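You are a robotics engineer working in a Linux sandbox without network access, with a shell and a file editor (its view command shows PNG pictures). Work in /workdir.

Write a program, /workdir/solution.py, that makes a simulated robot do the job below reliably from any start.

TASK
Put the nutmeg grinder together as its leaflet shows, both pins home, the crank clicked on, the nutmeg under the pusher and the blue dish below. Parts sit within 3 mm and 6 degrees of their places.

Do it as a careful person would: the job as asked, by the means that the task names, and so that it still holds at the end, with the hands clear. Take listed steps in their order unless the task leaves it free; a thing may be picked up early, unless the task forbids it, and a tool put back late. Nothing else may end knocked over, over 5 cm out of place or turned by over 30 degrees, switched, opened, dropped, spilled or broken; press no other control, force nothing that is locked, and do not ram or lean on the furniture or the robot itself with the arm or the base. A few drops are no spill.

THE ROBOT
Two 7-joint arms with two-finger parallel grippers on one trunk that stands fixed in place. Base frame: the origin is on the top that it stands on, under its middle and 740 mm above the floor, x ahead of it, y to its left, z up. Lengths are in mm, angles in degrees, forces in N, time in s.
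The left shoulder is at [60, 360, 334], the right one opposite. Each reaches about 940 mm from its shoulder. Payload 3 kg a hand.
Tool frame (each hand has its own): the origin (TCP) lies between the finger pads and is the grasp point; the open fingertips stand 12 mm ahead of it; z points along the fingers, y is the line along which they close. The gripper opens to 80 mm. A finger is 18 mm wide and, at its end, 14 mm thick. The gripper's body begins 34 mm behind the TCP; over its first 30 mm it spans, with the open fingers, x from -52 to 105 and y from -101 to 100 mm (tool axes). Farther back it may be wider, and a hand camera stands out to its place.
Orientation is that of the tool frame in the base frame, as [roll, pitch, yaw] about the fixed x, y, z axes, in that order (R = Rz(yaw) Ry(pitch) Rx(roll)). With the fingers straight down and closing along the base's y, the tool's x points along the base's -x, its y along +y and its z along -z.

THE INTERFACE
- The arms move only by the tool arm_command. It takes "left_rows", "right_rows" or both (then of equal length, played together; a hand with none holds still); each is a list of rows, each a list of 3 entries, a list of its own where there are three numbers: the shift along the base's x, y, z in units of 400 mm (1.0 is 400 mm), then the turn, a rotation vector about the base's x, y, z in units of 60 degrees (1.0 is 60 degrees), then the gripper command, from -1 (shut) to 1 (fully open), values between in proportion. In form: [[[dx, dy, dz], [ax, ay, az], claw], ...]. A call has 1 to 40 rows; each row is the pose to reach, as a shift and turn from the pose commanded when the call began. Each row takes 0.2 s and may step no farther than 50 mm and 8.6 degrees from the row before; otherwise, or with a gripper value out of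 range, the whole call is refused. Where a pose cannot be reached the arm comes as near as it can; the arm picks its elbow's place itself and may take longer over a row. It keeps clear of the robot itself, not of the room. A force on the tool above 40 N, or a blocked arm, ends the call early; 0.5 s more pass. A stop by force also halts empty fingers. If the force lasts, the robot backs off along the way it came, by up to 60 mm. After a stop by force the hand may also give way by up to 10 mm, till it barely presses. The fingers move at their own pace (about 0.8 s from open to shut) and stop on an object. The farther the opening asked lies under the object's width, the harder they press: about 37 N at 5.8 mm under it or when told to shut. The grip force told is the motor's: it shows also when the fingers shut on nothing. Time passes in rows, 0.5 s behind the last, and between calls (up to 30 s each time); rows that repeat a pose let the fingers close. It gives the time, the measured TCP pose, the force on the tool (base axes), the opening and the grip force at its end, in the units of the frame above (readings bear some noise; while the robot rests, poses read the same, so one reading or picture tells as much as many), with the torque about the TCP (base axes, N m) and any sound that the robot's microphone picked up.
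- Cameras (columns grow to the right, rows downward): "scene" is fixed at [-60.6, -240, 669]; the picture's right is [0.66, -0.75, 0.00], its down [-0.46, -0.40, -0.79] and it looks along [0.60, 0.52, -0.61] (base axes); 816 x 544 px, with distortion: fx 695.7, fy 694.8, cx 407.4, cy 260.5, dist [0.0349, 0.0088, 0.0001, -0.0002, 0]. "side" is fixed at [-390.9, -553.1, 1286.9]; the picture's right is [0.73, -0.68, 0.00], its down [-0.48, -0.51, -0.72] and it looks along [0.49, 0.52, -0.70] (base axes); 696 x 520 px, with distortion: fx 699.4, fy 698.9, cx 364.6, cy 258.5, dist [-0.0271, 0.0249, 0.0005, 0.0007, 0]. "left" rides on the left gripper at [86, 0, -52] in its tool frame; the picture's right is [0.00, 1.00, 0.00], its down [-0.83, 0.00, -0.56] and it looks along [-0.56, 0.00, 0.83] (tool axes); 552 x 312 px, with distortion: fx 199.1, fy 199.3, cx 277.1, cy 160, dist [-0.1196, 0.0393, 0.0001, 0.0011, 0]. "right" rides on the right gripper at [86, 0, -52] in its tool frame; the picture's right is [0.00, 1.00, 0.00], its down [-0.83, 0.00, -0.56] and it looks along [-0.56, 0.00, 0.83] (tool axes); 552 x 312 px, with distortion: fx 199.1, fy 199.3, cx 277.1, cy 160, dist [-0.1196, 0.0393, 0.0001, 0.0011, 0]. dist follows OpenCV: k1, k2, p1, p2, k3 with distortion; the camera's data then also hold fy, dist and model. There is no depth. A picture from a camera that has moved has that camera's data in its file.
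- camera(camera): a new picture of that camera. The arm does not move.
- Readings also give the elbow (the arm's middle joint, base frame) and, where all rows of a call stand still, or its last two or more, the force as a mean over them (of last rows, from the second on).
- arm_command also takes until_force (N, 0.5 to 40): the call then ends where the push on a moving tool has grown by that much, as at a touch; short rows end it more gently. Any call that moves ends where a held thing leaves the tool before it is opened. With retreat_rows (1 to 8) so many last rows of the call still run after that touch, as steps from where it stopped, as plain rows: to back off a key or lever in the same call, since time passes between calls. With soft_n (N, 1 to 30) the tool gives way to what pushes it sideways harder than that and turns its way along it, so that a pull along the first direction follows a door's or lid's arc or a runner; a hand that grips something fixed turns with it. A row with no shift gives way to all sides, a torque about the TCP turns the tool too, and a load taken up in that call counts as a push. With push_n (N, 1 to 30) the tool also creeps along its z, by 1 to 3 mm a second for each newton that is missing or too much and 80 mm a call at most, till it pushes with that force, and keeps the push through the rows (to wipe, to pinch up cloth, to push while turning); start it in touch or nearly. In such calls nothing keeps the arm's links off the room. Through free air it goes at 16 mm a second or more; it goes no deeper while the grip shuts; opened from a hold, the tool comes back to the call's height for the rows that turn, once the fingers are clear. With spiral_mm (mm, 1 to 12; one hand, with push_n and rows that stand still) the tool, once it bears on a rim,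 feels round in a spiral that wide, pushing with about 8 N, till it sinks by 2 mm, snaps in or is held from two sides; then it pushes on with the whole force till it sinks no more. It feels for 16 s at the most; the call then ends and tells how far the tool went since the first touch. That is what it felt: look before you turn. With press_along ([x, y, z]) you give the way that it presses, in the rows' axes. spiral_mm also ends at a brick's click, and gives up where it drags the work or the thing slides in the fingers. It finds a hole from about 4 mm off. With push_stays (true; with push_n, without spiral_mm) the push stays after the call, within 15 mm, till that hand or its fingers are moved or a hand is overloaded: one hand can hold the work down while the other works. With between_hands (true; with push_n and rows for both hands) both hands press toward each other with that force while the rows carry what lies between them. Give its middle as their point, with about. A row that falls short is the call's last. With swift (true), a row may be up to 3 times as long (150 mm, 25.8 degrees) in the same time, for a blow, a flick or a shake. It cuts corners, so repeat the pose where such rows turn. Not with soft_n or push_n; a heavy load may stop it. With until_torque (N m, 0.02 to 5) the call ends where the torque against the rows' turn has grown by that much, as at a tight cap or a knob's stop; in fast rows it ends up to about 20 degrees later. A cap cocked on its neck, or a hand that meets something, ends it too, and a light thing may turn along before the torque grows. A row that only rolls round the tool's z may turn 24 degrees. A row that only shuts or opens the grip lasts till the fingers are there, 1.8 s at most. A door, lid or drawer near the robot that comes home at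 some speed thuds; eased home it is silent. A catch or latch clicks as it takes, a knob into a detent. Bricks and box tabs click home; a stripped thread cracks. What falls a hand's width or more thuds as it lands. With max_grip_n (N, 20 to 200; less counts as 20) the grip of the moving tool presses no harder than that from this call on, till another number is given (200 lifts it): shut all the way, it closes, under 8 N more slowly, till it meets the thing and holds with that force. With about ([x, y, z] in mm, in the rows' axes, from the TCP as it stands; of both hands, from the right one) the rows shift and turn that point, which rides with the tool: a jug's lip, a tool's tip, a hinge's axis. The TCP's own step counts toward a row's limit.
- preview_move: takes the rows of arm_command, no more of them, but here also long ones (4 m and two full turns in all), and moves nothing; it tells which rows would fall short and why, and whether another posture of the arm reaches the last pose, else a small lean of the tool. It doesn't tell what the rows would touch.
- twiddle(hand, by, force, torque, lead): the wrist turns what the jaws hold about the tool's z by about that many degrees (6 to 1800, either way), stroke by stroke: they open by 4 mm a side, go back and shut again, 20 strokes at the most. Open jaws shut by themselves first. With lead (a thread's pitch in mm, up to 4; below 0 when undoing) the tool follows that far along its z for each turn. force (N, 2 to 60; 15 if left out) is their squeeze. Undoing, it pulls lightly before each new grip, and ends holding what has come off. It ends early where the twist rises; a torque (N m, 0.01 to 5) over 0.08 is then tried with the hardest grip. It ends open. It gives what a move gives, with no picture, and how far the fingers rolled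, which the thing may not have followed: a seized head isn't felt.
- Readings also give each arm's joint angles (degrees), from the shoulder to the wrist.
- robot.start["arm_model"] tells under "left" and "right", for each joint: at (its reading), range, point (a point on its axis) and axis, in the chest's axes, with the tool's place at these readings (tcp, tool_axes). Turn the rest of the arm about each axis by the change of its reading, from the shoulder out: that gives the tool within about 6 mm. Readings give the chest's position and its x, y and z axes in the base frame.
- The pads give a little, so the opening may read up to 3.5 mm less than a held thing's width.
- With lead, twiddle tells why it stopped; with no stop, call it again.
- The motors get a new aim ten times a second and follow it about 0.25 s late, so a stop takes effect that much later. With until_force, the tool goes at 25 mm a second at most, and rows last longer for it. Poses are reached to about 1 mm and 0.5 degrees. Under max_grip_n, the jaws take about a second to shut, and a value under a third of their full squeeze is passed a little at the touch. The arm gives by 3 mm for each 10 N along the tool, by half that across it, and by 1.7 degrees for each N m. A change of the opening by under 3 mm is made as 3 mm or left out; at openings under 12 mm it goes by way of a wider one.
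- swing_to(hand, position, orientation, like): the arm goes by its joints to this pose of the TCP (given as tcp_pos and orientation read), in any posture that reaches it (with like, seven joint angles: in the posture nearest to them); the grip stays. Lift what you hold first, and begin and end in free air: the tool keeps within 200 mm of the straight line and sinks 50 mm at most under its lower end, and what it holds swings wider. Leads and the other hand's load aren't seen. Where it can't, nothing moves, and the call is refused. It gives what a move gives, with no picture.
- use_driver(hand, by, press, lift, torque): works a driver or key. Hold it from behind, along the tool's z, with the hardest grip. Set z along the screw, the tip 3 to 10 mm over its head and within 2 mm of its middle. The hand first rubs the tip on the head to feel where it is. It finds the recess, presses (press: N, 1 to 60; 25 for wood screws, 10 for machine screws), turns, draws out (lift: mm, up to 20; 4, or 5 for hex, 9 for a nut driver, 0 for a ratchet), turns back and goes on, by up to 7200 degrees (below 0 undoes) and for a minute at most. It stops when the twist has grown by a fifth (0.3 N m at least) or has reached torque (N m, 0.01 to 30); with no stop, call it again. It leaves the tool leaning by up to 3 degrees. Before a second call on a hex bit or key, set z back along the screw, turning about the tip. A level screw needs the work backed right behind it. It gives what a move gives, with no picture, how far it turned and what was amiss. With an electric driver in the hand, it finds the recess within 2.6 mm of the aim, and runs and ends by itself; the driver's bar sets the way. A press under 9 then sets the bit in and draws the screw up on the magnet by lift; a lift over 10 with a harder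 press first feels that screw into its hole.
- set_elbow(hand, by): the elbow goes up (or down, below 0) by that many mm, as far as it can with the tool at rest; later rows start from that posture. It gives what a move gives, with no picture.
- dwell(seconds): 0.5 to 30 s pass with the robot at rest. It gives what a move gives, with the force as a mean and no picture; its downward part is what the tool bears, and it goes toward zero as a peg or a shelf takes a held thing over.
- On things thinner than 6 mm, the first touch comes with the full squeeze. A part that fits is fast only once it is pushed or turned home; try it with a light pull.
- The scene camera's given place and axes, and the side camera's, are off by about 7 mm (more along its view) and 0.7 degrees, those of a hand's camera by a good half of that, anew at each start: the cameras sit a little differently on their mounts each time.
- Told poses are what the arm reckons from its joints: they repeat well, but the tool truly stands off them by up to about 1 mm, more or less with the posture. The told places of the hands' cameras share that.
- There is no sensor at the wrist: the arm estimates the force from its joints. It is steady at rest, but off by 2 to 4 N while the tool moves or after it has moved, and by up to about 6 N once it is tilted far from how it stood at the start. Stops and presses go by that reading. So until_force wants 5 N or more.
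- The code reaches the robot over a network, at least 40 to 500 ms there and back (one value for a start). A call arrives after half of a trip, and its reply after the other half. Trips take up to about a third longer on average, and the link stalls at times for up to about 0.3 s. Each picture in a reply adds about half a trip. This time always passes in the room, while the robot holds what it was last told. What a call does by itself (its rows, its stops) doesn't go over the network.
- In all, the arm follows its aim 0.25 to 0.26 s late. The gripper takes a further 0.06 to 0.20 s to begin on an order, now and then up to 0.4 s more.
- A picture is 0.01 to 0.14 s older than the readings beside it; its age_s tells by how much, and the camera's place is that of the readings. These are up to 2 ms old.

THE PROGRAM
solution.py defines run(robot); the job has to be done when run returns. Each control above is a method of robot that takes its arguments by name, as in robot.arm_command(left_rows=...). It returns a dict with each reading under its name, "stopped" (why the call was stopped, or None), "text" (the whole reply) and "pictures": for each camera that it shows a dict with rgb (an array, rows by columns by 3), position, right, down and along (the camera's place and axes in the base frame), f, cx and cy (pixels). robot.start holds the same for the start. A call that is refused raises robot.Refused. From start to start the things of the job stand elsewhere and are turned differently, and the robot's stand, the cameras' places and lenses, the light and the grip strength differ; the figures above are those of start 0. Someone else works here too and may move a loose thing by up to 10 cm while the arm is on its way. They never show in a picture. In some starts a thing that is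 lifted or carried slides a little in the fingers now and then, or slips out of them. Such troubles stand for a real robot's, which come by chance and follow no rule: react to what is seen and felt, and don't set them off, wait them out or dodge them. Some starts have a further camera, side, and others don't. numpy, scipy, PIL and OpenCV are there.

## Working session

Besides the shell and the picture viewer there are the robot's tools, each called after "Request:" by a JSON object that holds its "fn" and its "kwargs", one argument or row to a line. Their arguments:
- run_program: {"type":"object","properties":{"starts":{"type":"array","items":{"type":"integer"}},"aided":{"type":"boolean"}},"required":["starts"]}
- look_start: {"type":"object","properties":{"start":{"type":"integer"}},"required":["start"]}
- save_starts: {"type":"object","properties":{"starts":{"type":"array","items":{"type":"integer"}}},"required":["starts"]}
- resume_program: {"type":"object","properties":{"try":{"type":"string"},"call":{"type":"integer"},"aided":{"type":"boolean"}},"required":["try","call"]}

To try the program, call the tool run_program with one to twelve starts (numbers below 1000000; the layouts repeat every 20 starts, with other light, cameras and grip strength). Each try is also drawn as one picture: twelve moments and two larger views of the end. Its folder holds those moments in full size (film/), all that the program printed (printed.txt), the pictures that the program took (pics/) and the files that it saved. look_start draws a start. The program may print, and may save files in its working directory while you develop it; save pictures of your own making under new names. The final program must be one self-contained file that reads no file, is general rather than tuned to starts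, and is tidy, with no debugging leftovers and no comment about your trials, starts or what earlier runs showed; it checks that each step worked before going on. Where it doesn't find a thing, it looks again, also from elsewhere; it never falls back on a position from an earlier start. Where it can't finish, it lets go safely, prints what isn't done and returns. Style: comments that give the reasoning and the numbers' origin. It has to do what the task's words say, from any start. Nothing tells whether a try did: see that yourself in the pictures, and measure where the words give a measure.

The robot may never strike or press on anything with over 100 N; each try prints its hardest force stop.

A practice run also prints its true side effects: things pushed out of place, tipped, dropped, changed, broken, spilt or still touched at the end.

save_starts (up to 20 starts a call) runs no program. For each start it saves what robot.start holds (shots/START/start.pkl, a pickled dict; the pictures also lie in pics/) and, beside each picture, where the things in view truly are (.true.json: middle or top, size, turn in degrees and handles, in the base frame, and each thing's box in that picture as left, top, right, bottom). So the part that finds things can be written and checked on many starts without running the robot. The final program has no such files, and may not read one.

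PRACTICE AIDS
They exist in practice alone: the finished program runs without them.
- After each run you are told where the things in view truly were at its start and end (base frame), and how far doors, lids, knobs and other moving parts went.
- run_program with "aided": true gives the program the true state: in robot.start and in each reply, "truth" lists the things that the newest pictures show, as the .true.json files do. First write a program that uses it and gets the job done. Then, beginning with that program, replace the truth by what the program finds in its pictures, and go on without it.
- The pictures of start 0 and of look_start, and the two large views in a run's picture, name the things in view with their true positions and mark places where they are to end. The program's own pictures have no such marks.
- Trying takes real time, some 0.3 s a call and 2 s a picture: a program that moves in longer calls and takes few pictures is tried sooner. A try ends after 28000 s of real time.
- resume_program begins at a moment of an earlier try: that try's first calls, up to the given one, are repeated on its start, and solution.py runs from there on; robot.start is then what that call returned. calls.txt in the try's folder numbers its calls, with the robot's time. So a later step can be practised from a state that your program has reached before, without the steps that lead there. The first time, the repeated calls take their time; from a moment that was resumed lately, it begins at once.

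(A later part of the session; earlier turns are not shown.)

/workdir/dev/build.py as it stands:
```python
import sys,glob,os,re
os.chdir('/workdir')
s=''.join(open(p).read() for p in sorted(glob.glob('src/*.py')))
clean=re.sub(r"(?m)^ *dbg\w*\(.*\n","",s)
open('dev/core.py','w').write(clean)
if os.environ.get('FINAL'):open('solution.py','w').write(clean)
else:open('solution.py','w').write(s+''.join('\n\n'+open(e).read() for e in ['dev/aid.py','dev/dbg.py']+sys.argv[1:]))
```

```bash
cd /workdir; sed -n 1,370p src/i_job.py
```

```text
# ---------------------------------------------------------------------------
# The job
# ---------------------------------------------------------------------------

# The table lies in front of the left arm. From 350 mm up, these six camera places (x, y, the hand's
# heading) show all of it twice or more; the differing headings bring out how the camera sits on its hand.
SURVEY = ((250, 170, -20), (440, 150, -90), (620, 170, -170), (620, 350, -180), (440, 350, -110), (260, 360, 0))
TABLE = ((100, -30), (800, 700))
PARKING = {"left": TR(600, 400, 640) @ RY(-40) @ lean(90, 0), "right": TR(460, -260, 320) @ DOWN}
TRIES = 12
# Only where nothing else helps may plans use up nearly half of the hand's 4 mm of air, and then also turn the
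# elbow aside. Close to its own foot, the arm gains reach so, above all with its forearm rolled over.
RESORTS = ((0.0, (0,)), (1.8, (0,)), (1.8, (0, 10, -10, 15, -15, 20, -20, 60)))
# Headings (from the base's x) along which a part shows well, and how deep it sits.
SIGHTS = {"pin1": (135, 45, 160), "pin2": (135, 45, 160), "drum": (110, 140, 80), "crank": (30, 60, 0), "dish": (130, 90, 170)}
NEAR = 2.0      # mm before a hole's mouth at which a part is lined up
# Where the mouth is tried if a part lands on its rim; the fits leave about half a mm a side.
PECKS = [(0, 0)] + [(r * np.cos(a), r * np.sin(a)) for r, first in ((0.9, 0), (1.7, 0.5))
                    for a in first + np.pi / 3 * np.array([0, 3, 1, 4, 2, 5])]


class Job:
    def __init__(self, robot):
        self.robot, self.reply = robot, robot.start
        self.places = {}            # the pose of each thing, as last seen
        self.built = ["base"]       # the parts that are on the grinder
        self.lost = set()           # things that are no longer where they were last seen
        self.faint = set()          # things that were missed in a picture though they had not moved
        self.tries = 0              # how often the present step has failed
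        self.arms = self.left, self.right = [Arm(self, hand, PARKING[hand]) for hand in ("left", "right")]
        self.left.other, self.right.other = self.right, self.left

    def call(self, control, **arguments):
        reply = getattr(self.robot, control)(**arguments)
        if "left_tcp_pos" in reply:     # a picture comes without readings
            self.reply = reply
        dbg_call(self, control, arguments, reply)
        return reply

    # Looking ---------------------------------------------------------------

    def survey(self, aside=0):
        """Pictures of the whole table; `aside` gives other places to look from."""
        views = []
        for x, y, heading in SURVEY:
            T = lean(heading + 20 * aside, 34)
            T[:3, 3] = np.array([x + 40 * aside, y - 30 * abs(aside), 350]) - (T @ CAMERA)[:3, 3]
            views += self.left.look_from([shifted(T, UP * higher) for higher in (0, 50, 100)])
        if not views:
            raise Trouble("the left arm finds no way to look at the table")
        return views

    def look_at(self, arm, point, heading, slope, reach):
        arm.other.park()
        return arm.look_from(plan_views(arm, self.places, point, heading, slope, reach))

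    def calibrate(self, views, reaches):
        """Fits all known things and the cameras' mounts to each other."""
        bodies = {name: resting(name, T, 3, 3) for name, T in self.places.items() if name != "leaflet"}
        for mount in {view.mount for view in views}:
            mount.forget()
        fit(list(bodies.values()), views, reaches, learn=True)
        self.places.update({name: body.T for name, body in bodies.items()})
        dbg("cal", [a.mount.fix.round(2) for a in self.arms], {n: round(float(b.score), 2) for n, b in bodies.items()})

    def find_everything(self):
        self.places, self.lost, views = {}, set(), []
        for arm in self.arms:
            arm.mount = Mount()
        for aside in (0, 1, -1):
            views += self.survey(aside)
            # Things of a clear colour are found though the camera is unsure; they tell how it sits.
            for names, slack in ((("base", "dish", "chute"), 3.5), (LYING, 1.5)):
                slices = Slices(views, *TABLE, slack)
                for name in names:
                    bodies = [] if name in self.places else candidates(name, slices, self.places, first_pose(name))
                    if bodies and bodies[0].score > (SURE if name in SEATS else LIKELY):
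                        self.places[name] = bodies[0].T
                if self.places:
                    self.calibrate(views, (6, 3))
            # The hand goes down for a closer look only when it knows where the leaflet stands.
            for name in SEATS if "leaflet" in self.places else ():
                if name not in self.places:
                    self.locate(name, candidates(name, slices, self.places, first_pose(name)), dict(self.places), aside)
            missing = [name for name in LYING if name not in self.places]
            if not missing:
                break
        else:
            raise Trouble("not found: " + ", ".join(missing))
        self.places["rest"] = rest_under(self.places)
        self.calibrate(views, (3,))
        # Close, slanting pictures tell a camera's shift from its turn; the right camera is measured here too.
        base = self.places["base"][:3, 3] + UP * 20
        for heading in (60, 170):
            views += self.look_at(self.left, base, heading, 55, 170)
        self.calibrate(views, (3,))
        for point, heading, slope, reach in ((base - [0, 90, 0], 0, 90, 300), (base, 40, 55, 190), (base, 130, 60, 190)):
            views += self.look_at(self.right, point, heading, slope, reach)
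            self.calibrate(views, (12, 6, 3) if reach == 300 else (6, 3))
        # Pictures from before and after a thing was moved don't belong in one fit.
        for view in views:
            self.watch(view)
        if "base" in self.lost:
            raise Trouble("the base has moved between the pictures")

    def watch(self, view):
        """Notes the things on the table that should show in a picture, but don't."""
        for name in {"base", *self.steps_left()} - {self.left.load, self.right.load} - self.faint:
            _, uv, across = view.outline(SHAPES[name], self.places[name], others(self.places, name))
            if len(uv) > {"nutmeg": 15, "base": 120}.get(name, 50) and view.match(uv, across, 3, 1.5)[1].mean() < ABSENT:
                self.lost.add(name)
                dbg("MISSED", name, len(uv), view.match(uv, across, 3, 1.5)[1].mean().round(2))

    def look_round(self, aside=0):
        """Looks whether all things are where they were, and searches for those that are not."""
        views = self.survey(aside)
        for name in {"base", *self.steps_left()} - {self.left.load, self.right.load}:
            body = self.grinder(3) if name == "base" else resting(name, self.places[name], 3, 4)
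            fit([body], views, (3,), others(self.places, *(self.built if name == "base" else [name])))
            dbg("  still", name, round(body.score, 2), body.points)
            if body.score < LIKELY:
                self.lost.add(name)
                continue
            if name in self.lost:
                self.lost.remove(name)
                self.faint.add(name)
            self.relocate(name, body.T)
        for more in (0, 1, -1):
            if self.lost:
                views += self.survey(aside + more) if more else []
                self.search(views, aside + more, bool(more))
        if self.lost:
            raise Trouble("not found: " + ", ".join(sorted(self.lost)))

    def search(self, views, aside, thorough):
        """Looks for the lost things on the table. The part whose turn it is may also have fallen into its seat."""
        slices = Slices(views, *TABLE, 1.5)
        for name in sorted(self.lost):
            known = without(self.places, [*self.lost, *(self.built if name == "base" else [])])
            bodies = candidates(name, slices, known, flat_poses(name))
            bodies += candidates(name, slices, known, leaning_poses(name), 4)[:8] if thorough else []
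            if self.locate(name, sorted(bodies, key=lambda body: -body.score), known, aside):
                self.lost.remove(name)
            elif [name] == self.steps_left()[:1] and np.hypot(*(self.seat(name) - self.places[name])[:2, 3]) < 50:
                self.lost.remove(name)
                self.built.append(name)
                last, self.places[name] = self.places[name], self.seat(name)
                try:
                    self.inspect(name, self.left, least=LIKELY)
                except Trouble:
                    self.places[name] = last

    def locate(self, name, bodies, known, aside):
        """Looks from three sides at the places where a part seemed to be from afar, and under that where it was
        lost, till it shows well near one of them. Notes its pose and tells whether it did."""
        before, tried, fallen = dict(self.places), [], name in self.lost
        spots = [body.T for body in bodies if body.score > 0.25]
        if fallen:
            last = pose(middle_of(name, self.places[name]) * [1, 1, 0]) @ LYING[name][0][0]
            spots.insert(int(bool(bodies) and bodies[0].score > LIKELY), last)
        dbg("locate", name, [(round(float(b.score), 2), middle_of(name, b.T).round().tolist()) for b in bodies[:4]])
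        while spots and len(tried) < 4:
            T = spots.pop(0)
            point = middle_of(name, T)
            if any(np.linalg.norm(point - other) < 40 for other in tried):
                continue
            tried.append(point)
            self.relocate(name, T)      # so that the hand keeps clear of it
            views = [view for heading, slope in ((160, 55), (90, 70), (20, 55))
                     for view in self.look_at(self.left, point, heading + 25 * aside, slope, 200)]
            body = views and recognised(name, Slices(views, point[:2] - 120, point[:2] + 120, 1.5), known, fallen)
            dbg("  close", point.round(), len(views), body and (round(float(body.score), 2), middle_of(name, body.T).round().tolist()))
            dbg_true(name, point)
            if body and np.linalg.norm(middle_of(name, body.T) - point) < 50:
                self.relocate(name, body.T)
                dbg("refound", name, fmt(body.T))
                return True
            spots = [body.T] + spots if body else spots
        self.places = before
        return False

    def relocate(self, name, T):
        """Notes a part's new pose; what is built on it goes along."""
        poses = {name: T}
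        for other in self.built[1:]:
            if SEATS[other].taker in poses:
                poses[other] = T @ inv(self.places[name]) @ self.places[other]
        self.places.update(poses)

    def grinder(self, mm):
        base = self.places["base"]
        return Body([(name, inv(base) @ self.places[name]) for name in self.built], base, (mm, mm, 0, 0, 0, 0.75 * mm))

    def see_grinder(self, views):
        """Corrects the place of the grinder as a whole, if enough of it shows."""
        body = self.grinder(2)
        fit([body], views, (4, 2), others(self.places, *self.built))
        dbg("  grinder", body.move.round(1), round(body.score, 2), body.points)
        if body.points > 120:
            if body.score < ABSENT:
                self.lost.add("base")
                raise Trouble("the grinder is not where it was")
            self.relocate("base", body.T)
        dbg_seen(self, 'base')

    def see_part(self, name, views, mm, degrees, along=0.0):
        """Corrects the pose of a part on the grinder, where the joints' play lets it lean. `along` is how far
        it may be from there on the way in. Tells how well it was seen."""
        T, way, screens = self.places[name], self.way_in(name), others(self.places, name)
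        axes = inv(T) @ pose(middle_of(name, T), self.places["base"][:3, :3])
        sigma = np.maximum([mm, mm, 0.4], np.abs(way @ (T @ axes)[:3, :3]) * along)
        starts = [T] + [shifted(self.seat(name), -way * short) for short in range(0, 29, 4) if name in PUSHED]
        bodies = [Body([(name, EYE4)], S, (*sigma, degrees, degrees, degrees), axes) for S in starts]
        if name == "crank":     # friction stops its swing up to some 15 degrees from plumb
            bodies = [Body([(name, EYE4)], T @ RZ(a), (mm, mm, along, degrees, degrees, 6)) for a in (0, 7, -7, 14, -14, 21, -21)]
        for body in bodies:
            fit([body], views, (2 * max(mm, along) + 1, 2), screens)
        # Where the pictures leave it open, the part is taken to be where the hand has left it.
        body = max(bodies, key=lambda body: body.score + 0.07 * (body is bodies[0] and name in PUSHED))
        dbg("  part", name, body.move.round(1), round(body.score, 2), body.points, round(painted(name, body.T, views, screens), 2))
        if body.points < (12 if name == "nutmeg" else 35):
            return 0.0
        # Edges between faces of one strong colour hardly show from close by, but the colour does. The drum's
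        # holes offer edges for any outline, so in the chute only the nutmeg's colour counts.
        colour = painted(name, body.T, views, screens)
        score = max(body.score - {"nutmeg": 1, "drum": 0.2 * (1 - colour)}.get(name, 0), SURE * colour * (len(views) > 1))
        if score > ABSENT:
            self.relocate(name, body.T)
        dbg_seen(self, name)
        return score

    def way_in(self, name):
        return self.places[SEATS[name].taker][:3, :3] @ SEATS[name].way

    def see_load(self, arm, view):
        """Corrects how the part lies in the fingers, and notes whether it has slid there.

        The hand's own camera hardly tells how far away the part is, so the fit keeps close to the pose in
        which it was taken. A slide shows in that its edges leave the pixels where they last were; the
        changing background alone spoils up to a third of them."""
        arm.check_load()
        if arm.marks and len(arm.marks[0]) > 10:
            offset, weight = view.match(*arm.marks, 0, 0.7)
            stayed = ((np.abs(offset) < 0.6) & (weight > 0.15)).mean()
            arm.slid = bool(arm.slid or stayed < 0.5)
            dbg("  stayed", round(stayed, 2), len(offset), "SLID" * int(stayed < 0.5))
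        screens = others(self.places, arm.load)
        body = Body([(arm.load, EYE4)], arm.taken, (0.5, 0.3, 0.5, 0.5, 0.4, 0.5), inv(arm.taken), held=True)
        fit([body], [view], (4, 2), screens)
        dbg("  load", arm.load, body.move.round(1), round(body.score, 2), body.points, arm.width)
        arm.grip = body.T
        self.places[arm.load] = arm.T @ arm.grip
        _, uv, across = view.outline(SHAPES[arm.load], self.places[arm.load], screens, True)
        offset, weight = view.match(uv, across, 3, 1.5) if len(uv) else (np.zeros(0),) * 2
        arm.marks = (uv + offset[:, None] * across)[weight > 0.3], across[weight > 0.3]
        dbg_held(arm)

    # Handling --------------------------------------------------------------

    def take(self, plan):
        name, arm = plan.name, plan.arm
        dbg("take", name, arm.hand, round(plan.margin, 1), plan.goal.short, fmt(plan.lying @ plan.grasp), "->", fmt(plan.goal.pose @ plan.grasp))
        arm.other.park()
        T = plan.lying @ plan.grasp
        swivel = plan_takes(arm, T[None], plan.width, solids_of(self.places, but=[name]))[1][0]
        arm.travel(T @ TR(0, 0, -BACK), min(plan.width + GAPE, 80), swivel)
        view = arm.look()
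        self.watch(view)
        body = resting(name, plan.lying, 3, 4)
        fit([body], [view], (14, 5, 2), others(self.places, name))
        dbg("  before", body.move.round(1), round(body.score, 2), body.points)
        if body.score < ABSENT or gap(body.T, plan.lying)[0] > 6:
            self.lost.add(name)
        if self.lost:
            raise Trouble("not where it was: " + ", ".join(sorted(self.lost)))
        self.places[name] = arm.source = body.T
        T = body.T @ plan.grasp
        # The fingers come down 3 mm beside the crank's arm, and only then move up to it.
        above = shifted(T, -3 * body.T[:3, 2] * (name == "crank")) @ TR(0, 0, -BACK)
        arm.settle(above)
        if not arm.reach_in(T):
            arm.move(above, 10)
            raise Trouble(f"the fingers met something on their way to the {name}")
        arm.fingers(0)
        dbg("  grip", arm.width, arm.force().round(1), arm.read("joint angles"))
        if not -5 < arm.width - plan.width < 3:
            arm.fingers(min(plan.width + GAPE, 80))
            arm.move(above, 10)
            raise Trouble(f"the fingers did not get the {name}")
        arm.load, arm.held_width, arm.marks, arm.slid = name, arm.width, None, False
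        arm.grip = arm.taken = inv(arm.T) @ body.T
        self.see_load(arm, arm.look())
        # A part that sits askew on the grinder has to come out of its seat first.
        seated = name in SEATS and name not in PUSHED and gap(body.T, self.seat(name))[0] < 20
        arm.move(shifted(arm.T, UP * (LIFT + SEATS[name].depth if seated else LIFT)), 5)
        self.see_load(arm, arm.look())

    def let_go(self, arm):
        self.places[arm.load] = arm.T @ arm.grip
        arm.load = None
        arm.fingers(arm.held_width + SLACKEN)
        arm.move(arm.T @ TR(0, 0, -BACK), 8)

    def set_down(self, arm, T):
        """Puts the part in the hand on the table at T."""
        name = arm.load
        arm.come_over(shifted(T @ inv(arm.grip), UP * 17))
        height = (arm.T @ arm.grip - T)[2, 3]
        # The base weighs 16 N, and the table should have taken most of that before the fingers open.
        arm.push(-UP, height + (10 if name == "base" else 4), 14 if name == "base" else 6)
        dbg("  down", fmt(arm.T @ arm.grip), arm.force().round(1))
        self.let_go(arm)
        body, view = resting(name, T, 3, 4), arm.look()
        fit([body], [view], (10, 4, 2), others(self.places, name))
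        dbg("  stands", body.move.round(1), round(body.score, 2))
        self.places[name] = body.T
        self.watch(view)
        if body.score < ABSENT:
            self.lost.add(name)
            raise Trouble(f"the {name} is not where it was set down")

    def shift(self, plan):
        self.take(plan)
        self.set_down(plan.arm, plan.goal.pose)

    def line_up(self, plan, before):
        """Holds the part `before` mm short of where it is to be let go, by a picture that shows both it and
        what takes it, so that the errors of arm and camera drop out. Gives the tool's pose at that goal."""
        name, arm, taker = plan.name, plan.arm, SEATS[plan.name].taker
        for _ in range(3):
            view = arm.look()
            self.see_load(arm, view)
            # After a slide its pose is known to some mm only, so it is better taken anew.
            if arm.slid and name != "nutmeg" and self.tries < 5:
                raise Trouble(f"the {name} has slid in the fingers")
            self.see_grinder([view])
            self.watch(view)
            if taker != "base":
                self.see_part(taker, [view], 0.8, 0.7)
            way = self.way_in(name)
            T = shifted(self.places[taker] @ plan.goal.seat @ inv(arm.grip), -way * plan.goal.short)
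            off = gap(arm.T @ arm.grip, shifted(T, -way * before) @ arm.grip)
            if not arm.can_be_at(T, load=False):
                raise Trouble(f"the hand has no room to bring the {name} in")
            arm.settle(shifted(T, -way * before))
            if off[0] < 2 and off[1] < 1.5:
                break
        return T

    def insert(self, plan):
        """Brings the part in the hand into its seat, as far as the plan says."""
        name, arm, goal = plan.name, plan.arm, plan.goal
        arm.come_over(shifted(goal.pose @ inv(arm.grip), entry(goal)))
        self.line_up(plan, goal.length + 8)
        if name == "crank":
            self.back_up(plan)
        T = self.line_up(plan, goal.length + NEAR + 1)
        way = self.way_in(name)
        sides = unit(np.cross(way, [0.3, 0.3, 1] if abs(way[2]) < 0.5 else self.places["base"][:3, 1]))
        sides = np.array([sides, np.cross(way, sides)])

        def left_to_go():
            return (T[:3, 3] - arm.T[:3, 3]) @ way

        # Parts that stand in their seats are pressed on it. Where one only has to be far enough in, a
        # push must stay under the 9 N that tip the grinder.
        beyond = 0 if goal.short or name == "crank" else 9
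        start, landed = goal.length + NEAR, 0.0
```

```bash
cd /workdir; sed -n 371,730p src/i_job.py
```

```text
        for k, peck in enumerate(PECKS):
            if not (name in ("chute", "pusher") and landed > goal.length - 3 and self.corner_first(arm, shifted(T, -way * landed), k)):
                arm.settle(shifted(T, peck @ sides - way * start))
            touched = arm.push(way, left_to_go() + beyond, 8 if way[2] < -0.5 else 6)
            landed = left_to_go()
            dbg("  peck", k, touched, round(left_to_go(), 1), (sides @ (arm.T[:3, 3] - T[:3, 3])).round(1), arm.force().round(1))
            if landed < -6:
                raise Trouble(f"the {name} met no seat")
            if landed < (4.5 if name == "crank" else np.clip(goal.length / 4, 2.5, 5)):
                return
            start = landed + 3 if landed > goal.length - 3 else min(landed + 3, goal.length + NEAR)
            arm.rows([shifted(arm.T, -way * (start - landed))] * 2)
            if k % 4 == 0 and start > goal.length - 3:
                T = self.line_up(plan, start)
        raise Trouble(f"the {name} does not go in")

    def corner_first(self, arm, T, k):
        """Starts a square part that lands on its seat's rim with the tool at T; tells whether there was room to.

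        These parts have no chamfer and half a mm of play. Tilted by 7 degrees, the k-th corner dips 2.2 mm into
        the mouth while the others are still above the rim. Moved outward, it finds the two walls, and the tower
        yields to it. Set upright there, the part has all the play on its far sides."""
        corner = T @ arm.grip @ RZ(45 + 90 * k) @ TR(np.hypot(*SHAPES[arm.load].solids[0][1][:2]), 0, 0)
        poses = [corner @ TR(out, 0, up) @ RY(tilt) @ inv(corner) @ T
                 for out, up, tilt in ((-2.2, 2.5, 7), (-2.2, -2.2, 7), (2, -2.2, 7), (2, -2.2, 0), (1, -4, 0), (0, -5, 0))]
        if not arm.can_be_at(poses[0], load=False):
            return False
        arm.move(poses[0], 2)
        arm.settle(poses[0])
        arm.rows([S for A, B in zip(poses, poses[1:]) for S in line(A, B, 1, 1) + [B]], until_force=8)
        dbg("  corner", self.reply["stopped"], untwist(inv(corner) @ arm.T @ inv(T) @ corner).round(1))
        return True

    def choose(self, planner):
        """The best of the hand poses that a planner gives for either arm, or None."""
        for resort in [0] * 6 + [1] * 6:
            self.dare(resort)
            push = best_of(push._replace(worth=push.worth - cost) for arm, cost in zip(self.arms, (0, 4)) for push in planner(arm))
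            if push and push.arm.reaches(push.pose):
                return push
        return None

    def push_home(self, name):
        """Pushes a pin or the drum the last of its way with the fingertips; gives the arm that did it."""
        way = self.way_in(name)
        short = max((self.seat(name) - self.places[name])[:3, 3] @ way, 0) + 2
        push = self.choose(lambda arm: plan_pushes(arm, name, self.places, short))
        if not push:
            raise Trouble(f"no hand has room to push the {name} home")
        arm, T = push.arm, push.pose
        arm.travel(shifted(T, -way * (short + 25)), push.opening)
        arm.move(shifted(T, -way * (short + 6)), 5)
        arm.settle(shifted(T, -way * (short + 6)))
        # The tower gives way by up to 12 mm before it pushes back, so the push goes on past the seat, in
        # steps with the force read at rest.
        free = None
        for _ in range(int(short + 18)):
            self.call("arm_command", **arm.step(way))
            free = arm.force() @ way if free is None else free
            dbg("  push", round((arm.T[:3, 3] - T[:3, 3]) @ way, 1), round(free - arm.force() @ way, 1))
            if free - arm.force() @ way > 6:
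                break
        left = (T[:3, 3] - arm.T[:3, 3]) @ way
        dbg("  pushed", arm.hand, round(-left, 1), round(free - arm.force() @ way, 1), "from", round(short, 1))
        self.call("arm_command", **arm.step(-way * 4))
        arm.move(shifted(T, -way * (short + 25)), 4)
        self.places[name] = shifted(self.seat(name), -way * max(left - 1, 0))
        return arm

    def back_up(self, plan):
        """Sets the other hand's fingertips 2 mm before the drum's rim, since the crank would push it out."""
        helper, way = plan.arm.other, self.way_in("drum")
        self.dare(1)
        pushes = plan_pushes(helper, "drum", without(self.places, ["crank"]), 0)
        push = pushes and backstop(plan.arm, plan.goal.pose @ inv(plan.arm.grip), pushes)
        if not push:
            raise Trouble("no hand has room to hold the drum in")
        helper.travel(shifted(push.pose, -way * 25), push.opening)
        helper.move(shifted(push.pose, -way * 2), 4)
        helper.settle(shifted(push.pose, -way * 2))

    def click(self, arm):
        """Both hands close in till the crank snaps on, which takes 10 to 18 N."""
        helper, way = arm.other, self.way_in("crank")
        free, clicked, pressed = arm.force() @ way, False, 0
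        for _ in range(16):
            reply = self.call("arm_command", **arm.step(way), **helper.step(-way))
            clicked, pressed = "snap" in reply["text"] or "click" in reply["text"], free - arm.force() @ way
            dbg("  click", clicked, round(pressed, 1), round(helper.force() @ way, 1), fmt(inv(self.places["housing"]) @ arm.T @ arm.grip))
            if clicked or pressed > 27 or reply["stopped"]:
                break
        # The arms give by up to 3 mm for 10 N; that is taken back before anything lets go.
        ease = 0.2 * max(pressed, 0) + 0.5
        self.call("arm_command", **arm.step(-way * ease), **helper.step(way * ease))
        helper.move(shifted(helper.T, way * 25), 4)
        helper.park()
        if not clicked:
            raise Trouble("the crank did not click")

    # Steps -----------------------------------------------------------------

    def seat(self, name):
        return self.places[SEATS[name].taker] @ (HANGING if name == "crank" else SEATS[name].pose)

    def misfit(self, name):
        """How far a part is from its seat: mm along the way in and across it, and degrees other than about a
        round part's axis."""
        seat, T = self.seat(name), self.places[name]
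        slant = np.degrees(np.arccos(np.clip(seat[:3, 2] @ T[:3, 2], -1, 1)))
        middle, way = SHAPES[name].tri.mean((0, 1)) * (name != "crank"), self.way_in(name)
        off = apply(seat, middle) - apply(T, middle)
        return off @ way, np.linalg.norm(np.cross(off, way)), slant if name in (*PUSHED, "dish", "nutmeg") else gap(seat, T)[1]

    def steps_left(self):
        return [name for name in SEATS if name not in self.built]

    def dare(self, resort):
        for arm in self.arms:
            arm.daring, arm.swivels = RESORTS[resort]

    def plan(self, planner, site):
        """What a planner gives for the present places, once the robot has confirmed its reach. If it gives
        nothing, loose parts are set aside, with the base's `site` kept free."""
        for resort in range(len(RESORTS)):
            self.dare(resort)
            for _ in range(14):
                if self.lost:
                    self.look_round()
                plan = planner(self.places)
                if plan is None:
                    aside = plan_aside(self.arms, planner, self.places, self.steps_left(), site)
                    if aside is None:
                        break
                    if self.confirmed(aside):
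                        self.shift(aside)
                elif plan is True or self.confirmed(plan):
                    return plan
        for name in blockers(planner, self.places, self.steps_left()) or ():
            self.nudge(name)
        raise Trouble("the hands have no room for it")

    def nudge(self, name):
        """Slides a part out of a corner where no hand can take it. It may turn or topple on the way, so it has to
        be found anew."""
        push = self.choose(lambda arm: plan_nudges(arm, name, self.places))
        dbg("nudge", name, push and (push.arm.hand, round(push.margin, 1), fmt(push.pose), push.way.round(1)))
        if push:
            arm = push.arm
            arm.travel(push.pose @ TR(0, 0, -BACK), 0)
            arm.settle(push.pose @ TR(0, 0, -BACK))
            if arm.reach_in(push.pose):
                arm.push(push.way, NUDGE + 5, 9)
                self.places[name] = shifted(self.places[name], (arm.T - push.pose)[:3, 3])
            self.lost.add(name)
            arm.move(arm.T @ TR(0, 0, -BACK), 8)
            raise Trouble(f"the {name} lay where no hand could take it")

    def confirmed(self, plan):
        return all(plan.arm.reaches(T @ plan.grasp) for T in (plan.lying, plan.goal.pose))

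    def make_room(self):
        """Turns the base to face the hands, and moves parts that could not be reached when their turn comes."""
        self.dare(0)
        site = plan_site(self.arms, self.places)
        if site is not None:
            self.shift(self.plan(lambda places: plan_shift(self.arms, "base", site, places), site))
        for name in SEATS:
            self.plan(lambda places: True if lack(self.arms, [name], places) < UNDOABLE else None, self.places["base"])

    def bring(self, name):
        """Takes a part to its seat, or as near to it as the fingers can go, and lets go of it."""
        plan = self.plan(lambda places: plan_step(self.arms, name, places), self.places["base"])
        arm, way = plan.arm, self.way_in(name)
        self.take(plan)
        try:
            self.insert(plan)
            if name == "crank":
                self.click(arm)
        except Trouble:
            out = plan.goal.length + 12 - (plan.goal.pose - arm.T @ arm.grip)[:3, 3] @ way
            if arm.load and out > 0 and gap(arm.T @ arm.grip, plan.goal.pose)[0] < plan.goal.length + 30:
                arm.move(shifted(arm.T, -way * out), 4)
            raise
        self.let_go(arm)
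        self.built.append(name)
        self.places[name] = shifted(self.seat(name), -way * plan.goal.short * (way[2] > -0.5))
        return arm

    def straighten_crank(self):
        """Friction stops the crank's swing up to 18 degrees from plumb. The drum, whose rim is easier to get at,
        turns it the rest of the way."""
        for _ in range(3):
            axle = self.places["housing"] @ TR(0, 0, AXLE_Z)
            _, y, z = (inv(axle) @ self.places["crank"] @ BALL)[:3, 3]
            angle = np.degrees(np.arctan2(y, -z))
            spin = axle @ RX(-angle) @ inv(axle)
            push = abs(angle) > 2.5 and self.choose(lambda arm: plan_turns(arm, self.places, spin))
            dbg("  plumb", round(angle, 1), push and (push.arm.hand, round(push.margin, 1), fmt(push.pose)))
            if not push:
                return
            arm = push.arm
            arm.travel(push.pose @ TR(0, 0, -BACK), push.opening)
            arm.settle(push.pose @ TR(0, 0, -BACK))
            if arm.reach_in(push.pose):
                arm.fingers(0)
                dbg("  rim", arm.width, arm.force().round(1))
                arm.rows(line(arm.T, spin @ arm.T, angle=2) + [spin @ arm.T])
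                arm.fingers(push.opening)
                self.places["crank"] = self.seat("crank")
            arm.move(arm.T @ TR(0, 0, -BACK), 8)
            self.inspect("crank", arm)

    def see_tower(self, views, name):
        self.see_grinder(views)
        for part in ("column", "housing"):
            if part in self.built and part != name:
                self.see_part(part, views, 1.5, 1.2)
        return self.see_part(name, views, 1.2, 1.5, 2.5)

    def is_home(self, name):
        """Sideways, the seat leaves a part no more than its play, and the nutmeg may roll to the chute's wall; so
        what counts is how deep it sits. Pictures tell a height less well than a length, but there the part's weight
        helps it home. The dish alone lies loose. The crank is free to turn."""
        short, aside, degrees = self.misfit(name)
        return (-6 < short < (3.5 if SEATS[name].way[2] else 2.2) and aside < (2.6 if name == "dish" else 5) and degrees < (25 if name == "crank" else 4.5)
                or name == "nutmeg")

    def inspect(self, name, arm, home=True, least=ABSENT):
        """Sees how a part sits on the grinder: from where the hand is, and while in doubt from more sides."""
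        views, expected = [arm.look()], self.places[name]
        middle = middle_of(name, expected)
        for heading in [*SIGHTS.get(name, (90, 150, 30)), None]:
            self.relocate(name, expected)
            score = self.see_tower(views, name)
            dbg("  seen", name, round(score, 2), np.round(self.misfit(name), 1), self.reply["time"])
            if heading is None or (score > LIKELY and (self.is_home(name) or not home or len(views) > 1)):
                break
            views += self.look_at(self.left, middle, yaw_of(self.places["base"]) + heading, 85 if name == "nutmeg" else 35, 150)
        for view in views:
            self.watch(view)
        if score < least:
            self.built.remove(name)
            self.lost.add(name)
            raise Trouble(f"the {name} is not seen on the grinder")

    def do_step(self, name):
        pushed = name in PUSHED
        self.inspect(name, self.left if name in self.built else self.bring(name), home=not pushed)
        for _ in range(3 * pushed):
            self.inspect(name, self.push_home(name))
            if self.is_home(name):
                break
        if name == "crank":
            self.straighten_crank()
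        dbg("done", name, np.round(self.misfit(name), 1), self.reply["time"])
        if not self.is_home(name):
            # A loose part is taken out and put in anew, unless it bears others.
            if not pushed and name != "crank" and all(SEATS[other].taker != name for other in self.built[1:]):
                self.built.remove(name)
            raise Trouble("it sits {:.1f} mm short, {:.1f} mm aside and {:.1f} degrees askew".format(*self.misfit(name)))

    def put_back(self, arm):
        """Sets down what a hand holds: where it came from, or else on the nearest free spot."""
        name, rest = arm.load, without(self.places, [arm.load])
        spots = table_spots(name, {**rest, name: arm.source}, ROUND, 30, nearest_rest(name, arm.source))
        spots = sorted(spots[has_air(name, spots, rest)], key=lambda T: sum(gap(T, arm.source)))
        if is_laid_out(name, arm.source) and air_round(name, arm.source, without(rest, ["rest"]), 1)[0] > 0:
            spots.insert(0, arm.source)
        arm.other.park()
        for T in spots[:300]:
            tool = T @ inv(arm.grip)
            high = shifted(tool, UP * (17 + SLIDE))
            if arm.can_be_at(tool, load=False) and arm.can_be_at(high) and arm.way_to(high) is not None:
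                return self.set_down(arm, T)
        raise Trouble(f"there is no place to set the {name} down")

    def recover(self):
        """Empties the hands and looks at all things anew. If something has moved, that must be found before
        anything is set down, unless the load is the base, which would fill the picture."""
        for arm in self.arms:
            # A part that has slipped lies somewhere under the fingers.
            back = arm.T @ TR(0, 0, -BACK)
            if not arm.load and not arm.swivel and arm.T[2, 3] < 150 and arm.can_be_at(back):
                arm.move(back, 8)
        for arm in self.arms:
            if arm.load:
                if self.lost and arm.load != "base":
                    self.look_round()
                self.put_back(arm)
        self.look_round((self.tries - 1) % 2)

    def attempt(self, what, step, *arguments):
        """Does a step. If it fails, all is looked at anew, the hands are emptied, and it is tried again."""
        for self.tries in range(TRIES):
            try:
                if self.tries and step != self.find_everything:
                    self.recover()
                return step(*arguments)
            except (Trouble, self.robot.Refused) as trouble:
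                print(f"{what}: {trouble}")
                dbg("TROUBLE", what, trouble, self.calls)
        raise Trouble(f"{what} failed {TRIES} times")

    def review(self):
        """Later steps may have disturbed earlier ones, so the finished grinder is looked at from three sides. Gives the
        parts in doubt. Column and housing are right if their pins are home, and the pusher hides the nutmeg."""
        middle, front = apply(self.places["housing"], [0, 0, 30]), yaw_of(self.places["base"])
        views = [view for heading in (140, 90, 50) for view in self.look_at(self.left, middle, front + heading, 30, 190)]
        doubts = []
        for name in ("pin1", "pin2", "drum", "crank", "chute", "pusher", "dish"):
            score = self.see_tower(views, name)
            dbg("  review", name, round(score, 2), np.round(self.misfit(name), 1))
            if score < ABSENT or not self.is_home(name) or self.misfit(name)[2] > 4.5:
                doubts.append(name)
        return doubts

    def work(self):
        # The left hand may start over the leaflet, so it first draws back toward the table's front.
        self.right.park()
        self.left.move(shifted(self.left.T, [0, -60, max(0, 310 - self.left.T[2, 3])]))
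        self.attempt("looking", self.find_everything)
        dbg_truth(self)
        self.attempt("making room", self.make_room)
        for name in SEATS:
            self.attempt(name, self.do_step, name)
        for name in self.attempt("last look", self.review):
            self.attempt(name, self.do_step, name)

    def clear_hands(self):
        """Leaves both hands empty and away from the work, whatever has gone before."""
        def lower(arm):
            arm.push(-UP, arm.T[2, 3], 8)
            self.let_go(arm)

        for arm in self.arms:
            for step in (self.put_back, self.put_back, lower):
                if arm.load:
                    with suppress(Trouble, self.robot.Refused):
                        step(arm)
        for arm in self.arms * 2:
            with suppress(Trouble, self.robot.Refused):
                arm.park()


def run(robot):
    job = Job(robot)
    try:
        job.work()
    except (Trouble, robot.Refused) as trouble:
        print(f"Not finished: {trouble}. Still to be put in: {', '.join(job.steps_left()) or 'nothing'}.")
    job.clear_hands()
    dbg_end(job)
```

```bash
cd /workdir; export OMP_NUM_THREADS=1 OPENBLAS_NUM_THREADS=1; python3 dev/build.py; cd dev; cat t9.py; cat p3.py drop.py; (time python3 t9.py 0 1 2 3 4 5 6 7 8 9 > o1.txt 2>&1 &) ; time python3 t9.py 10 11 12 13 14 15 16 17 18 19 > o2.txt 2>&1; sleep 20; cat o1.txt o2.txt | cut -c1-220
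```

```text
from t5 import *
import time,types
def world(s):
    P=truth_places([t for t in pickle.load(open(C[s][0]+'/truth.pkl','rb')) if t['centre'][0]>100]);P['housing']=P['housing']@TR(2,0,0)
    st=pickle.load(open(f'/workdir/shots/{s}/start.pkl','rb'));job=types.SimpleNamespace(robot=types.SimpleNamespace(start=st),reply=st,places=P)
    L,R=Arm(job,'left',PARKING['left']),Arm(job,'right',PARKING['right']);L.other,R.other=R,L
    return P,L,R
def desc(p):
    if not p:return 'NONE'
    T=p.goal.pose@p.grasp;t=np.degrees(np.arccos(-T[2,2].clip(-1,1)))
    return "R"*(p.arm.hand=="right")+f"{p.margin:.0f}/t{t:.0f}"+(f"/s{p.goal.short}" if p.goal.cost and p.goal.short else'')
def sim(s,P,L,R):
    t=time.time();A=(L,R);S=plan_site(A,P);o=[f'{s} {time.time()-t:.0f}s base {P["base"][:2,3].round()} {yaw_of(P["base"]):.0f}']
    def fix(doable,site,tag):
        for r in RESORTS:
            for a in A:a.daring,a.swivels=r
            if fix1(doable,site,tag):return True
    def fix1(doable,site,tag):
        for _ in range(5):
            if doable(P):return True
            t=time.time();p=plan_aside(A,doable,P,list(SEATS),site);o.append(f'[{tag}: {p and p.name} {desc(p)} {p and p.goal.pose[:2,3].round()} {time.time()-t:.0f}s]')
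            if not p:return False
            P[p.name]=p.goal.pose
    if S is not None and fix(lambda P:plan_shift(A,'base',S,P),S,'base'):
        o.append(f'-> {S[:2,3].round()} {yaw_of(S):.0f} {desc(plan_shift(A,"base",S,P))}');P['base']=S
    for n in SEATS:fix(lambda P:lack(A,[n],P)<UNDOABLE,P['base'],n)
    for n in SEATS:
        st=built_up_to(n,P)
        for k,r in enumerate(RESORTS):
            for a in A:a.daring,a.swivels=r
            p=plan_step(A,n,st)
            if p:break
        o.append(n[:4]+' '+desc(p)+'!'*k)
    print(' '.join(o),flush=True)
if __name__=='__main__':
  for s in map(int,sys.argv[1:]):sim(s,*world(s))
DROP_P=0.3
# dev only: lets go of some parts once on their way to the seat
import random
_rng=random.Random(int(_time.time()*1000));DROP={n for n in SEATS if _rng.random()<DROP_P}
_insert=Job.insert
def _insert2(self,plan):
    arm=plan.arm
    if plan.name in DROP:
        DROP.remove(plan.name);T=shifted(plan.goal.pose@inv(arm.grip),entry(plan.goal));arm.other.park();high=shifted(T,UP*SLIDE);T=high if arm.can_be_at(high) else T
        way=arm.way_to(T)
        if way is not None and not arm.swivel:
            poses=thinned(arm.T,list(arm.chain.frames(way)[3]),25);k=0 if _rng.random()<0.3 else _rng.randrange(min(len(poses),15))+1
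            arm.follow(poses[:k]);dbg('DROP',plan.name,k,len(poses),middle_of(plan.name,arm.T@arm.grip).round())
            arm.rows([arm.T]*3,arm.held_width+6);self.reply['stopped']='left the tool';arm.check_load()
    return _insert(self,plan)
Job.insert=_insert2
0 48s base [438. 352.] 0 [base: column 8/t30 [515. 438.] 3s] -> [418. 332.] -15 8/t15 colu 8/t20 pin1 6/t50 hous 8/t40 pin2 6/t55/s8 drum 8/t35 cran R8/t21 chut 8/t10 nutm R1/t15 push 3/t10 dish 1/t30
1 37s base [433. 438.] -90 [base: housing 3/t50 [220. 266.] 2s] -> [413. 438.] -2 2/t10 colu 8/t65 pin1 6/t50 hous 6/t60 pin2 6/t55/s8 drum 8/t35 cran R6/t60 chut 8/t10 nutm 4/t10 push 7/t5 dish 1/t30
2 10s base [365. 346.] 139 -> [385. 326.] 0 6/t20 colu 8/t60 pin1 6/t50 hous 7/t55 pin2 6/t55/s8 drum 8/t35 cran R2/t12 chut 8/t15 nutm R8/t0 push 5/t10 dish 1/t30
3 15s base [380. 453.] 88 -> [420. 493.] 4 8/t20 colu 7/t40 pin1 6/t50 hous 2/t45 pin2 6/t55/s8 drum 8/t35 cran R6/t60 chut 8/t5 nutm 8/t0 push 8/t0 dish 1/t30
4 2s base [396. 313.] -4 colu 8/t40 pin1 6/t50 hous R8/t25 pin2 6/t55/s8 drum 8/t35 cran R3/t23 chut 8/t15 nutm R8/t0 push 5/t5 dish 1/t30
5 2s base [465. 355.] 2 colu R1/t25 pin1 4/t40 hous 8/t30 pin2 6/t55/s8 drum 8/t35 cran R8/t21 chut 8/t45 nutm R7/t5 push 8/t0 dish 1/t30
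6 72s base [380. 332.] 173 -> [420. 312.] 13 8/t15 colu 8/t55 pin1 5/t45 hous R8/t35 pin2 6/t55/s8 drum 8/t35 cran R7/t27 chut 0/t20 nutm R8/t0 push 7/t5 dish 1/t30
7 2s base [425. 376.] -10 [pin1: chute 4/t10 [495. 264.] 2s] colu 8/t40 pin1 3/t40 hous 8/t55 pin2 6/t55/s8 drum 8/t35 cran R8/t20 chut 7/t5 nutm R5/t5 push 7/t5 dish 1/t30
10 2s base [446. 387.] -10 [housing: housing 5/t50 [644. 270.] 2s] colu 8/t30 pin1 6/t50 hous 8/t10 pin2 6/t55/s8 drum 4/t15 cran R7/t43 chut 8/t5 nutm 8/t0 push 8/t0 dish 1/t30
11 2s base [369. 245.] -25 colu 8/t40 pin1 4/t40 hous 4/t45 pin2 6/t55/s8 drum 8/t35 cran R8/t20 chut 8/t15 nutm R8/t0 push 5/t10 dish 1/t30
12 2s base [445. 381.] -1 colu 8/t10 pin1 2/t35 hous 4/t40 pin2 2/t55 drum 8/t35 cran R8/t21 chut 8/t5 nutm 8/t0 push 8/t0 dish 1/t30
13 81s base [368. 352.] -175 -> [388. 352.] 2 6/t20 [housing: None NONE None 0s] colu 8/t50 pin1 6/t50 hous 0/t35! pin2 6/t55/s8 drum 8/t35 cran R6/t60 chut 8/t15 nutm R8/t0 push 5/t10 dish 1/t30
14 32s base [474. 355.] -151 -> [454. 355.] -1 8/t15 colu 8/t45 pin1 3/t40 hous 8/t45 pin2 6/t55/s8 drum 8/t35 cran R8/t23 chut 8/t5 nutm 1/t15 push 8/t0 dish 1/t30
15 7s base [445. 350.] 2 -> [405. 350.] 0 8/t20 colu 5/t30 pin1 3/t40 hous R8/t25 pin2 6/t55/s8 drum 4/t15 cran R6/t21 chut 8/t50 nutm R4/t10 push 6/t5 dish 1/t30
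16 2s base [393. 338.] 158 [base: housing 3/t40 [504. 414.] 2s] -> [393. 338.] 0 6/t20 colu 8/t20 pin1 6/t50 hous 8/t15 pin2 6/t55/s8 drum 8/t35 cran R5/t40 chut 8/t15 nutm R8/t0 push 5/t10 dish 1/t30
17 2s base [435. 277.] -177 -> [435. 277.] 1 8/t15 colu R8/t10 pin1 5/t45 hous R8/t10 pin2 4/t55 drum 8/t35 cran R8/t12 chut 8/t5 nutm 8/t0 push 8/t0 dish 1/t30
18 47s base [346. 347.] 81 -> [346. 347.] 15 R8/t5 [housing: None NONE None 0s] [housing: None NONE None 0s] [housing: housing 1/t0 [491. 280.] 6s] colu 8/t45 pin1 6/t50 hous 8/t30 pin2 6/t55/s8 drum 8/t35 cran R6/t60 ch
19 43s base [466. 372.] 171 -> [466. 412.] 0 8/t15 [housing: housing 3/t45 [641. 210.] 2s] colu 8/t45 pin1 4/t40 hous 8/t10 pin2 6/t55/s8 drum 8/t35 cran R8/t40 chut 8/t5 nutm 8/t0 push 8/t0 dish 1/t30
real	4m19.581s
user	4m16.896s
sys	0m0.295s
```

```bash
cd /workdir; cat dev/o1.txt | tail -3 | cut -c1-200; cat dev/st.py; ls runs | tail -30; grep -n "nudge\|TROUBLE\|DROP\|refound" runs/058_start1/printed.txt | head -30
```

```text
7 2s base [425. 376.] -10 [pin1: chute 4/t10 [495. 264.] 2s] colu 8/t40 pin1 3/t40 hous 8/t55 pin2 6/t55/s8 drum 8/t35 cran R8/t20 chut 7/t5 nutm R5/t5 push 7/t5 dish 1/t30
8 65s base [445. 473.] -7 [column: housing 8/t60 [551. 350.] 2s] [crank: crank 2/t30 [366. 342.] 5s] colu 8/t60 pin1 4/t40 hous 8/t10 pin2 6/t55/s8 drum 8/t35 cran R4/t60 chut 8/t5 nutm 4/t10 push 7/t
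9 2s base [433. 300.] -170 -> [433. 300.] 5 5/t10 colu 8/t30 pin1 4/t40 hous 5/t50 pin2 4/t55 drum 8/t35 cran R8/t6 chut 8/t5 nutm 8/t0 push 8/t0 dish 1/t30
from why import *
import glob
def state(run,call):
    r,s=run.split('_');S=pickle.load(open(f'/workdir/runs/{int(r):03d}_start{s}/states.pkl','rb'))[call];_,L,R=world(int(s)%20)
    job=L.job;vars(job).update(S['job']);job.reply=dict(job.reply)
    for a,d,q in zip((L,R),S['arms'],S['q']):
        vars(a).update({k:v for k,v in d.items() if k!='mount'});T=a.chain.frames(q)[3];job.reply[a.hand+'_joint angles']=q;job.reply[a.hand+'_tcp_pos']=T[:3,3];job.reply[a.hand+'_orientation']=Rotation.from_matrix(T[:3,:3]).as_euler('xyz',degrees=True)
    return job,job.places,(L,R)
def dare(A,r):
    for a in A:a.daring,a.swivels=RESORTS[r]
def holds(A,name,P):
    G,W,_=HOLDS[kind(name)]
    for r in range(3):
        dare(A,r)
        for a in A:
            m,ly=rate_holds(a,name,P[name],P);k=np.argsort(-m)[:2];print(' resort',r,a.hand,(m>0).sum(),[(round(m[i],1),W[i],fmt(ly[i]@G[i])) for i in k if m[i]>0])
if __name__=='__main__':
    job,P,A=state(sys.argv[1],int(sys.argv[2]));name=sys.argv[3];print({n:middle_of(n,T)[:2].round().tolist() for n,T in P.items()},job.built);holds(A,name,P)
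    for r in range(3):
        dare(A,r);t=time.time();N=[p for a in A for p in plan_nudges(a,name,P)];print('nudges',r,len(N),time.time()-t)
056_start34
056_start35
056_start36
056_start37
056_start39
056_start40
057_start0
057_start1
057_start10
057_start11
057_start2
057_start3
057_start4
057_start5
057_start6
057_start7
057_start8
057_start9
058_start0
058_start1
058_start10
058_start11
058_start2
058_start3
058_start4
058_start5
058_start6
058_start7
058_start8
058_start9
```

```bash
cd /workdir; ls runs/058_start1 | head; cat dev/d.sh; grep -n "nudge\|TROUBLE\|DROP\|refound" runs/058_start1/*.txt | cut -c1-220 | head -30
```

```text
calls.txt
dbg.txt
film
film.png
log.pkl
pics
printed.txt
solution.py
states.pkl
#!/bin/bash
# dev/d.sh RUN_START [from-pattern] [to-pattern]: short log, or the full one between patterns
f=runs/$(printf %03d $((10#${1%_*})))_start${1#*_}/dbg.txt
if [ -z "$2" ]; then grep -v '^cal\|push \|\[look\|  grinder\|  part\|truth-mine\|^found\|  before\|  grip\|  still\|would fall\|  down\|  stands\|  click False\|   way' $f | awk '!/^  load/ && (!/^  stayed/ || /SLID/)' | sed 's/^\(take [a-z0-9]* [a-z]* [0-9.]* [0-9]*\).*/\1/; s/^\(  peck [0-9]* [A-Za-z]* [-0-9.]*\).*/\1/; s/^  click True \([0-9.]*\).*/  click \1/' | cut -c1-150 | awk '/^  /{printf " |%s",substr($0,2);next}{printf "\n%s",$0}'; echo; else sed -n "/$2/,/${3:-^cpu}/p" $f | grep -v '  push \|would fall' | cut -c1-170; fi
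runs/058_start1/dbg.txt:170:DROP housing 13 53 [342. 497. 148.]
runs/058_start1/dbg.txt:171:TROUBLE housing the housing slipped out of the fingers 208
runs/058_start1/dbg.txt:194:refound housing [335.1, 510.1, 21.7] [83.0, -0.0, -90.9]
runs/058_start1/dbg.txt:195:nudge housing ('left', np.float64(1.0), '[358.1, 515.0, 32.9] [-180.0, -15.0, -90.0]', array([-1.,  0.,  0.]))
runs/058_start1/dbg.txt:196:TROUBLE housing the housing lay where no hand could take it 242
runs/058_start1/dbg.txt:218:refound housing [265.2, 507.4, 21.7] [83.0, -0.0, -80.3]
runs/058_start1/dbg.txt:219:nudge housing None
runs/058_start1/dbg.txt:220:TROUBLE housing the hands have no room for it 267
runs/058_start1/dbg.txt:236:nudge housing None
runs/058_start1/dbg.txt:237:TROUBLE housing the hands have no room for it 285
runs/058_start1/dbg.txt:253:nudge housing None
runs/058_start1/dbg.txt:254:TROUBLE housing the hands have no room for it 301
runs/058_start1/dbg.txt:270:nudge housing None
runs/058_start1/dbg.txt:271:TROUBLE housing the hands have no room for it 318
runs/058_start1/dbg.txt:287:nudge housing None
runs/058_start1/dbg.txt:288:TROUBLE housing the hands have no room for it 336
runs/058_start1/dbg.txt:304:nudge housing None
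runs/058_start1/dbg.txt:305:TROUBLE housing the hands have no room for it 355
runs/058_start1/dbg.txt:321:nudge housing None
runs/058_start1/dbg.txt:322:TROUBLE housing the hands have no room for it 373
runs/058_start1/dbg.txt:338:nudge housing None
runs/058_start1/dbg.txt:339:TROUBLE housing the hands have no room for it 390
runs/058_start1/dbg.txt:355:nudge housing None
runs/058_start1/dbg.txt:356:TROUBLE housing the hands have no room for it 406
runs/058_start1/dbg.txt:372:nudge housing None
runs/058_start1/dbg.txt:373:TROUBLE housing the hands have no room for it 424
```

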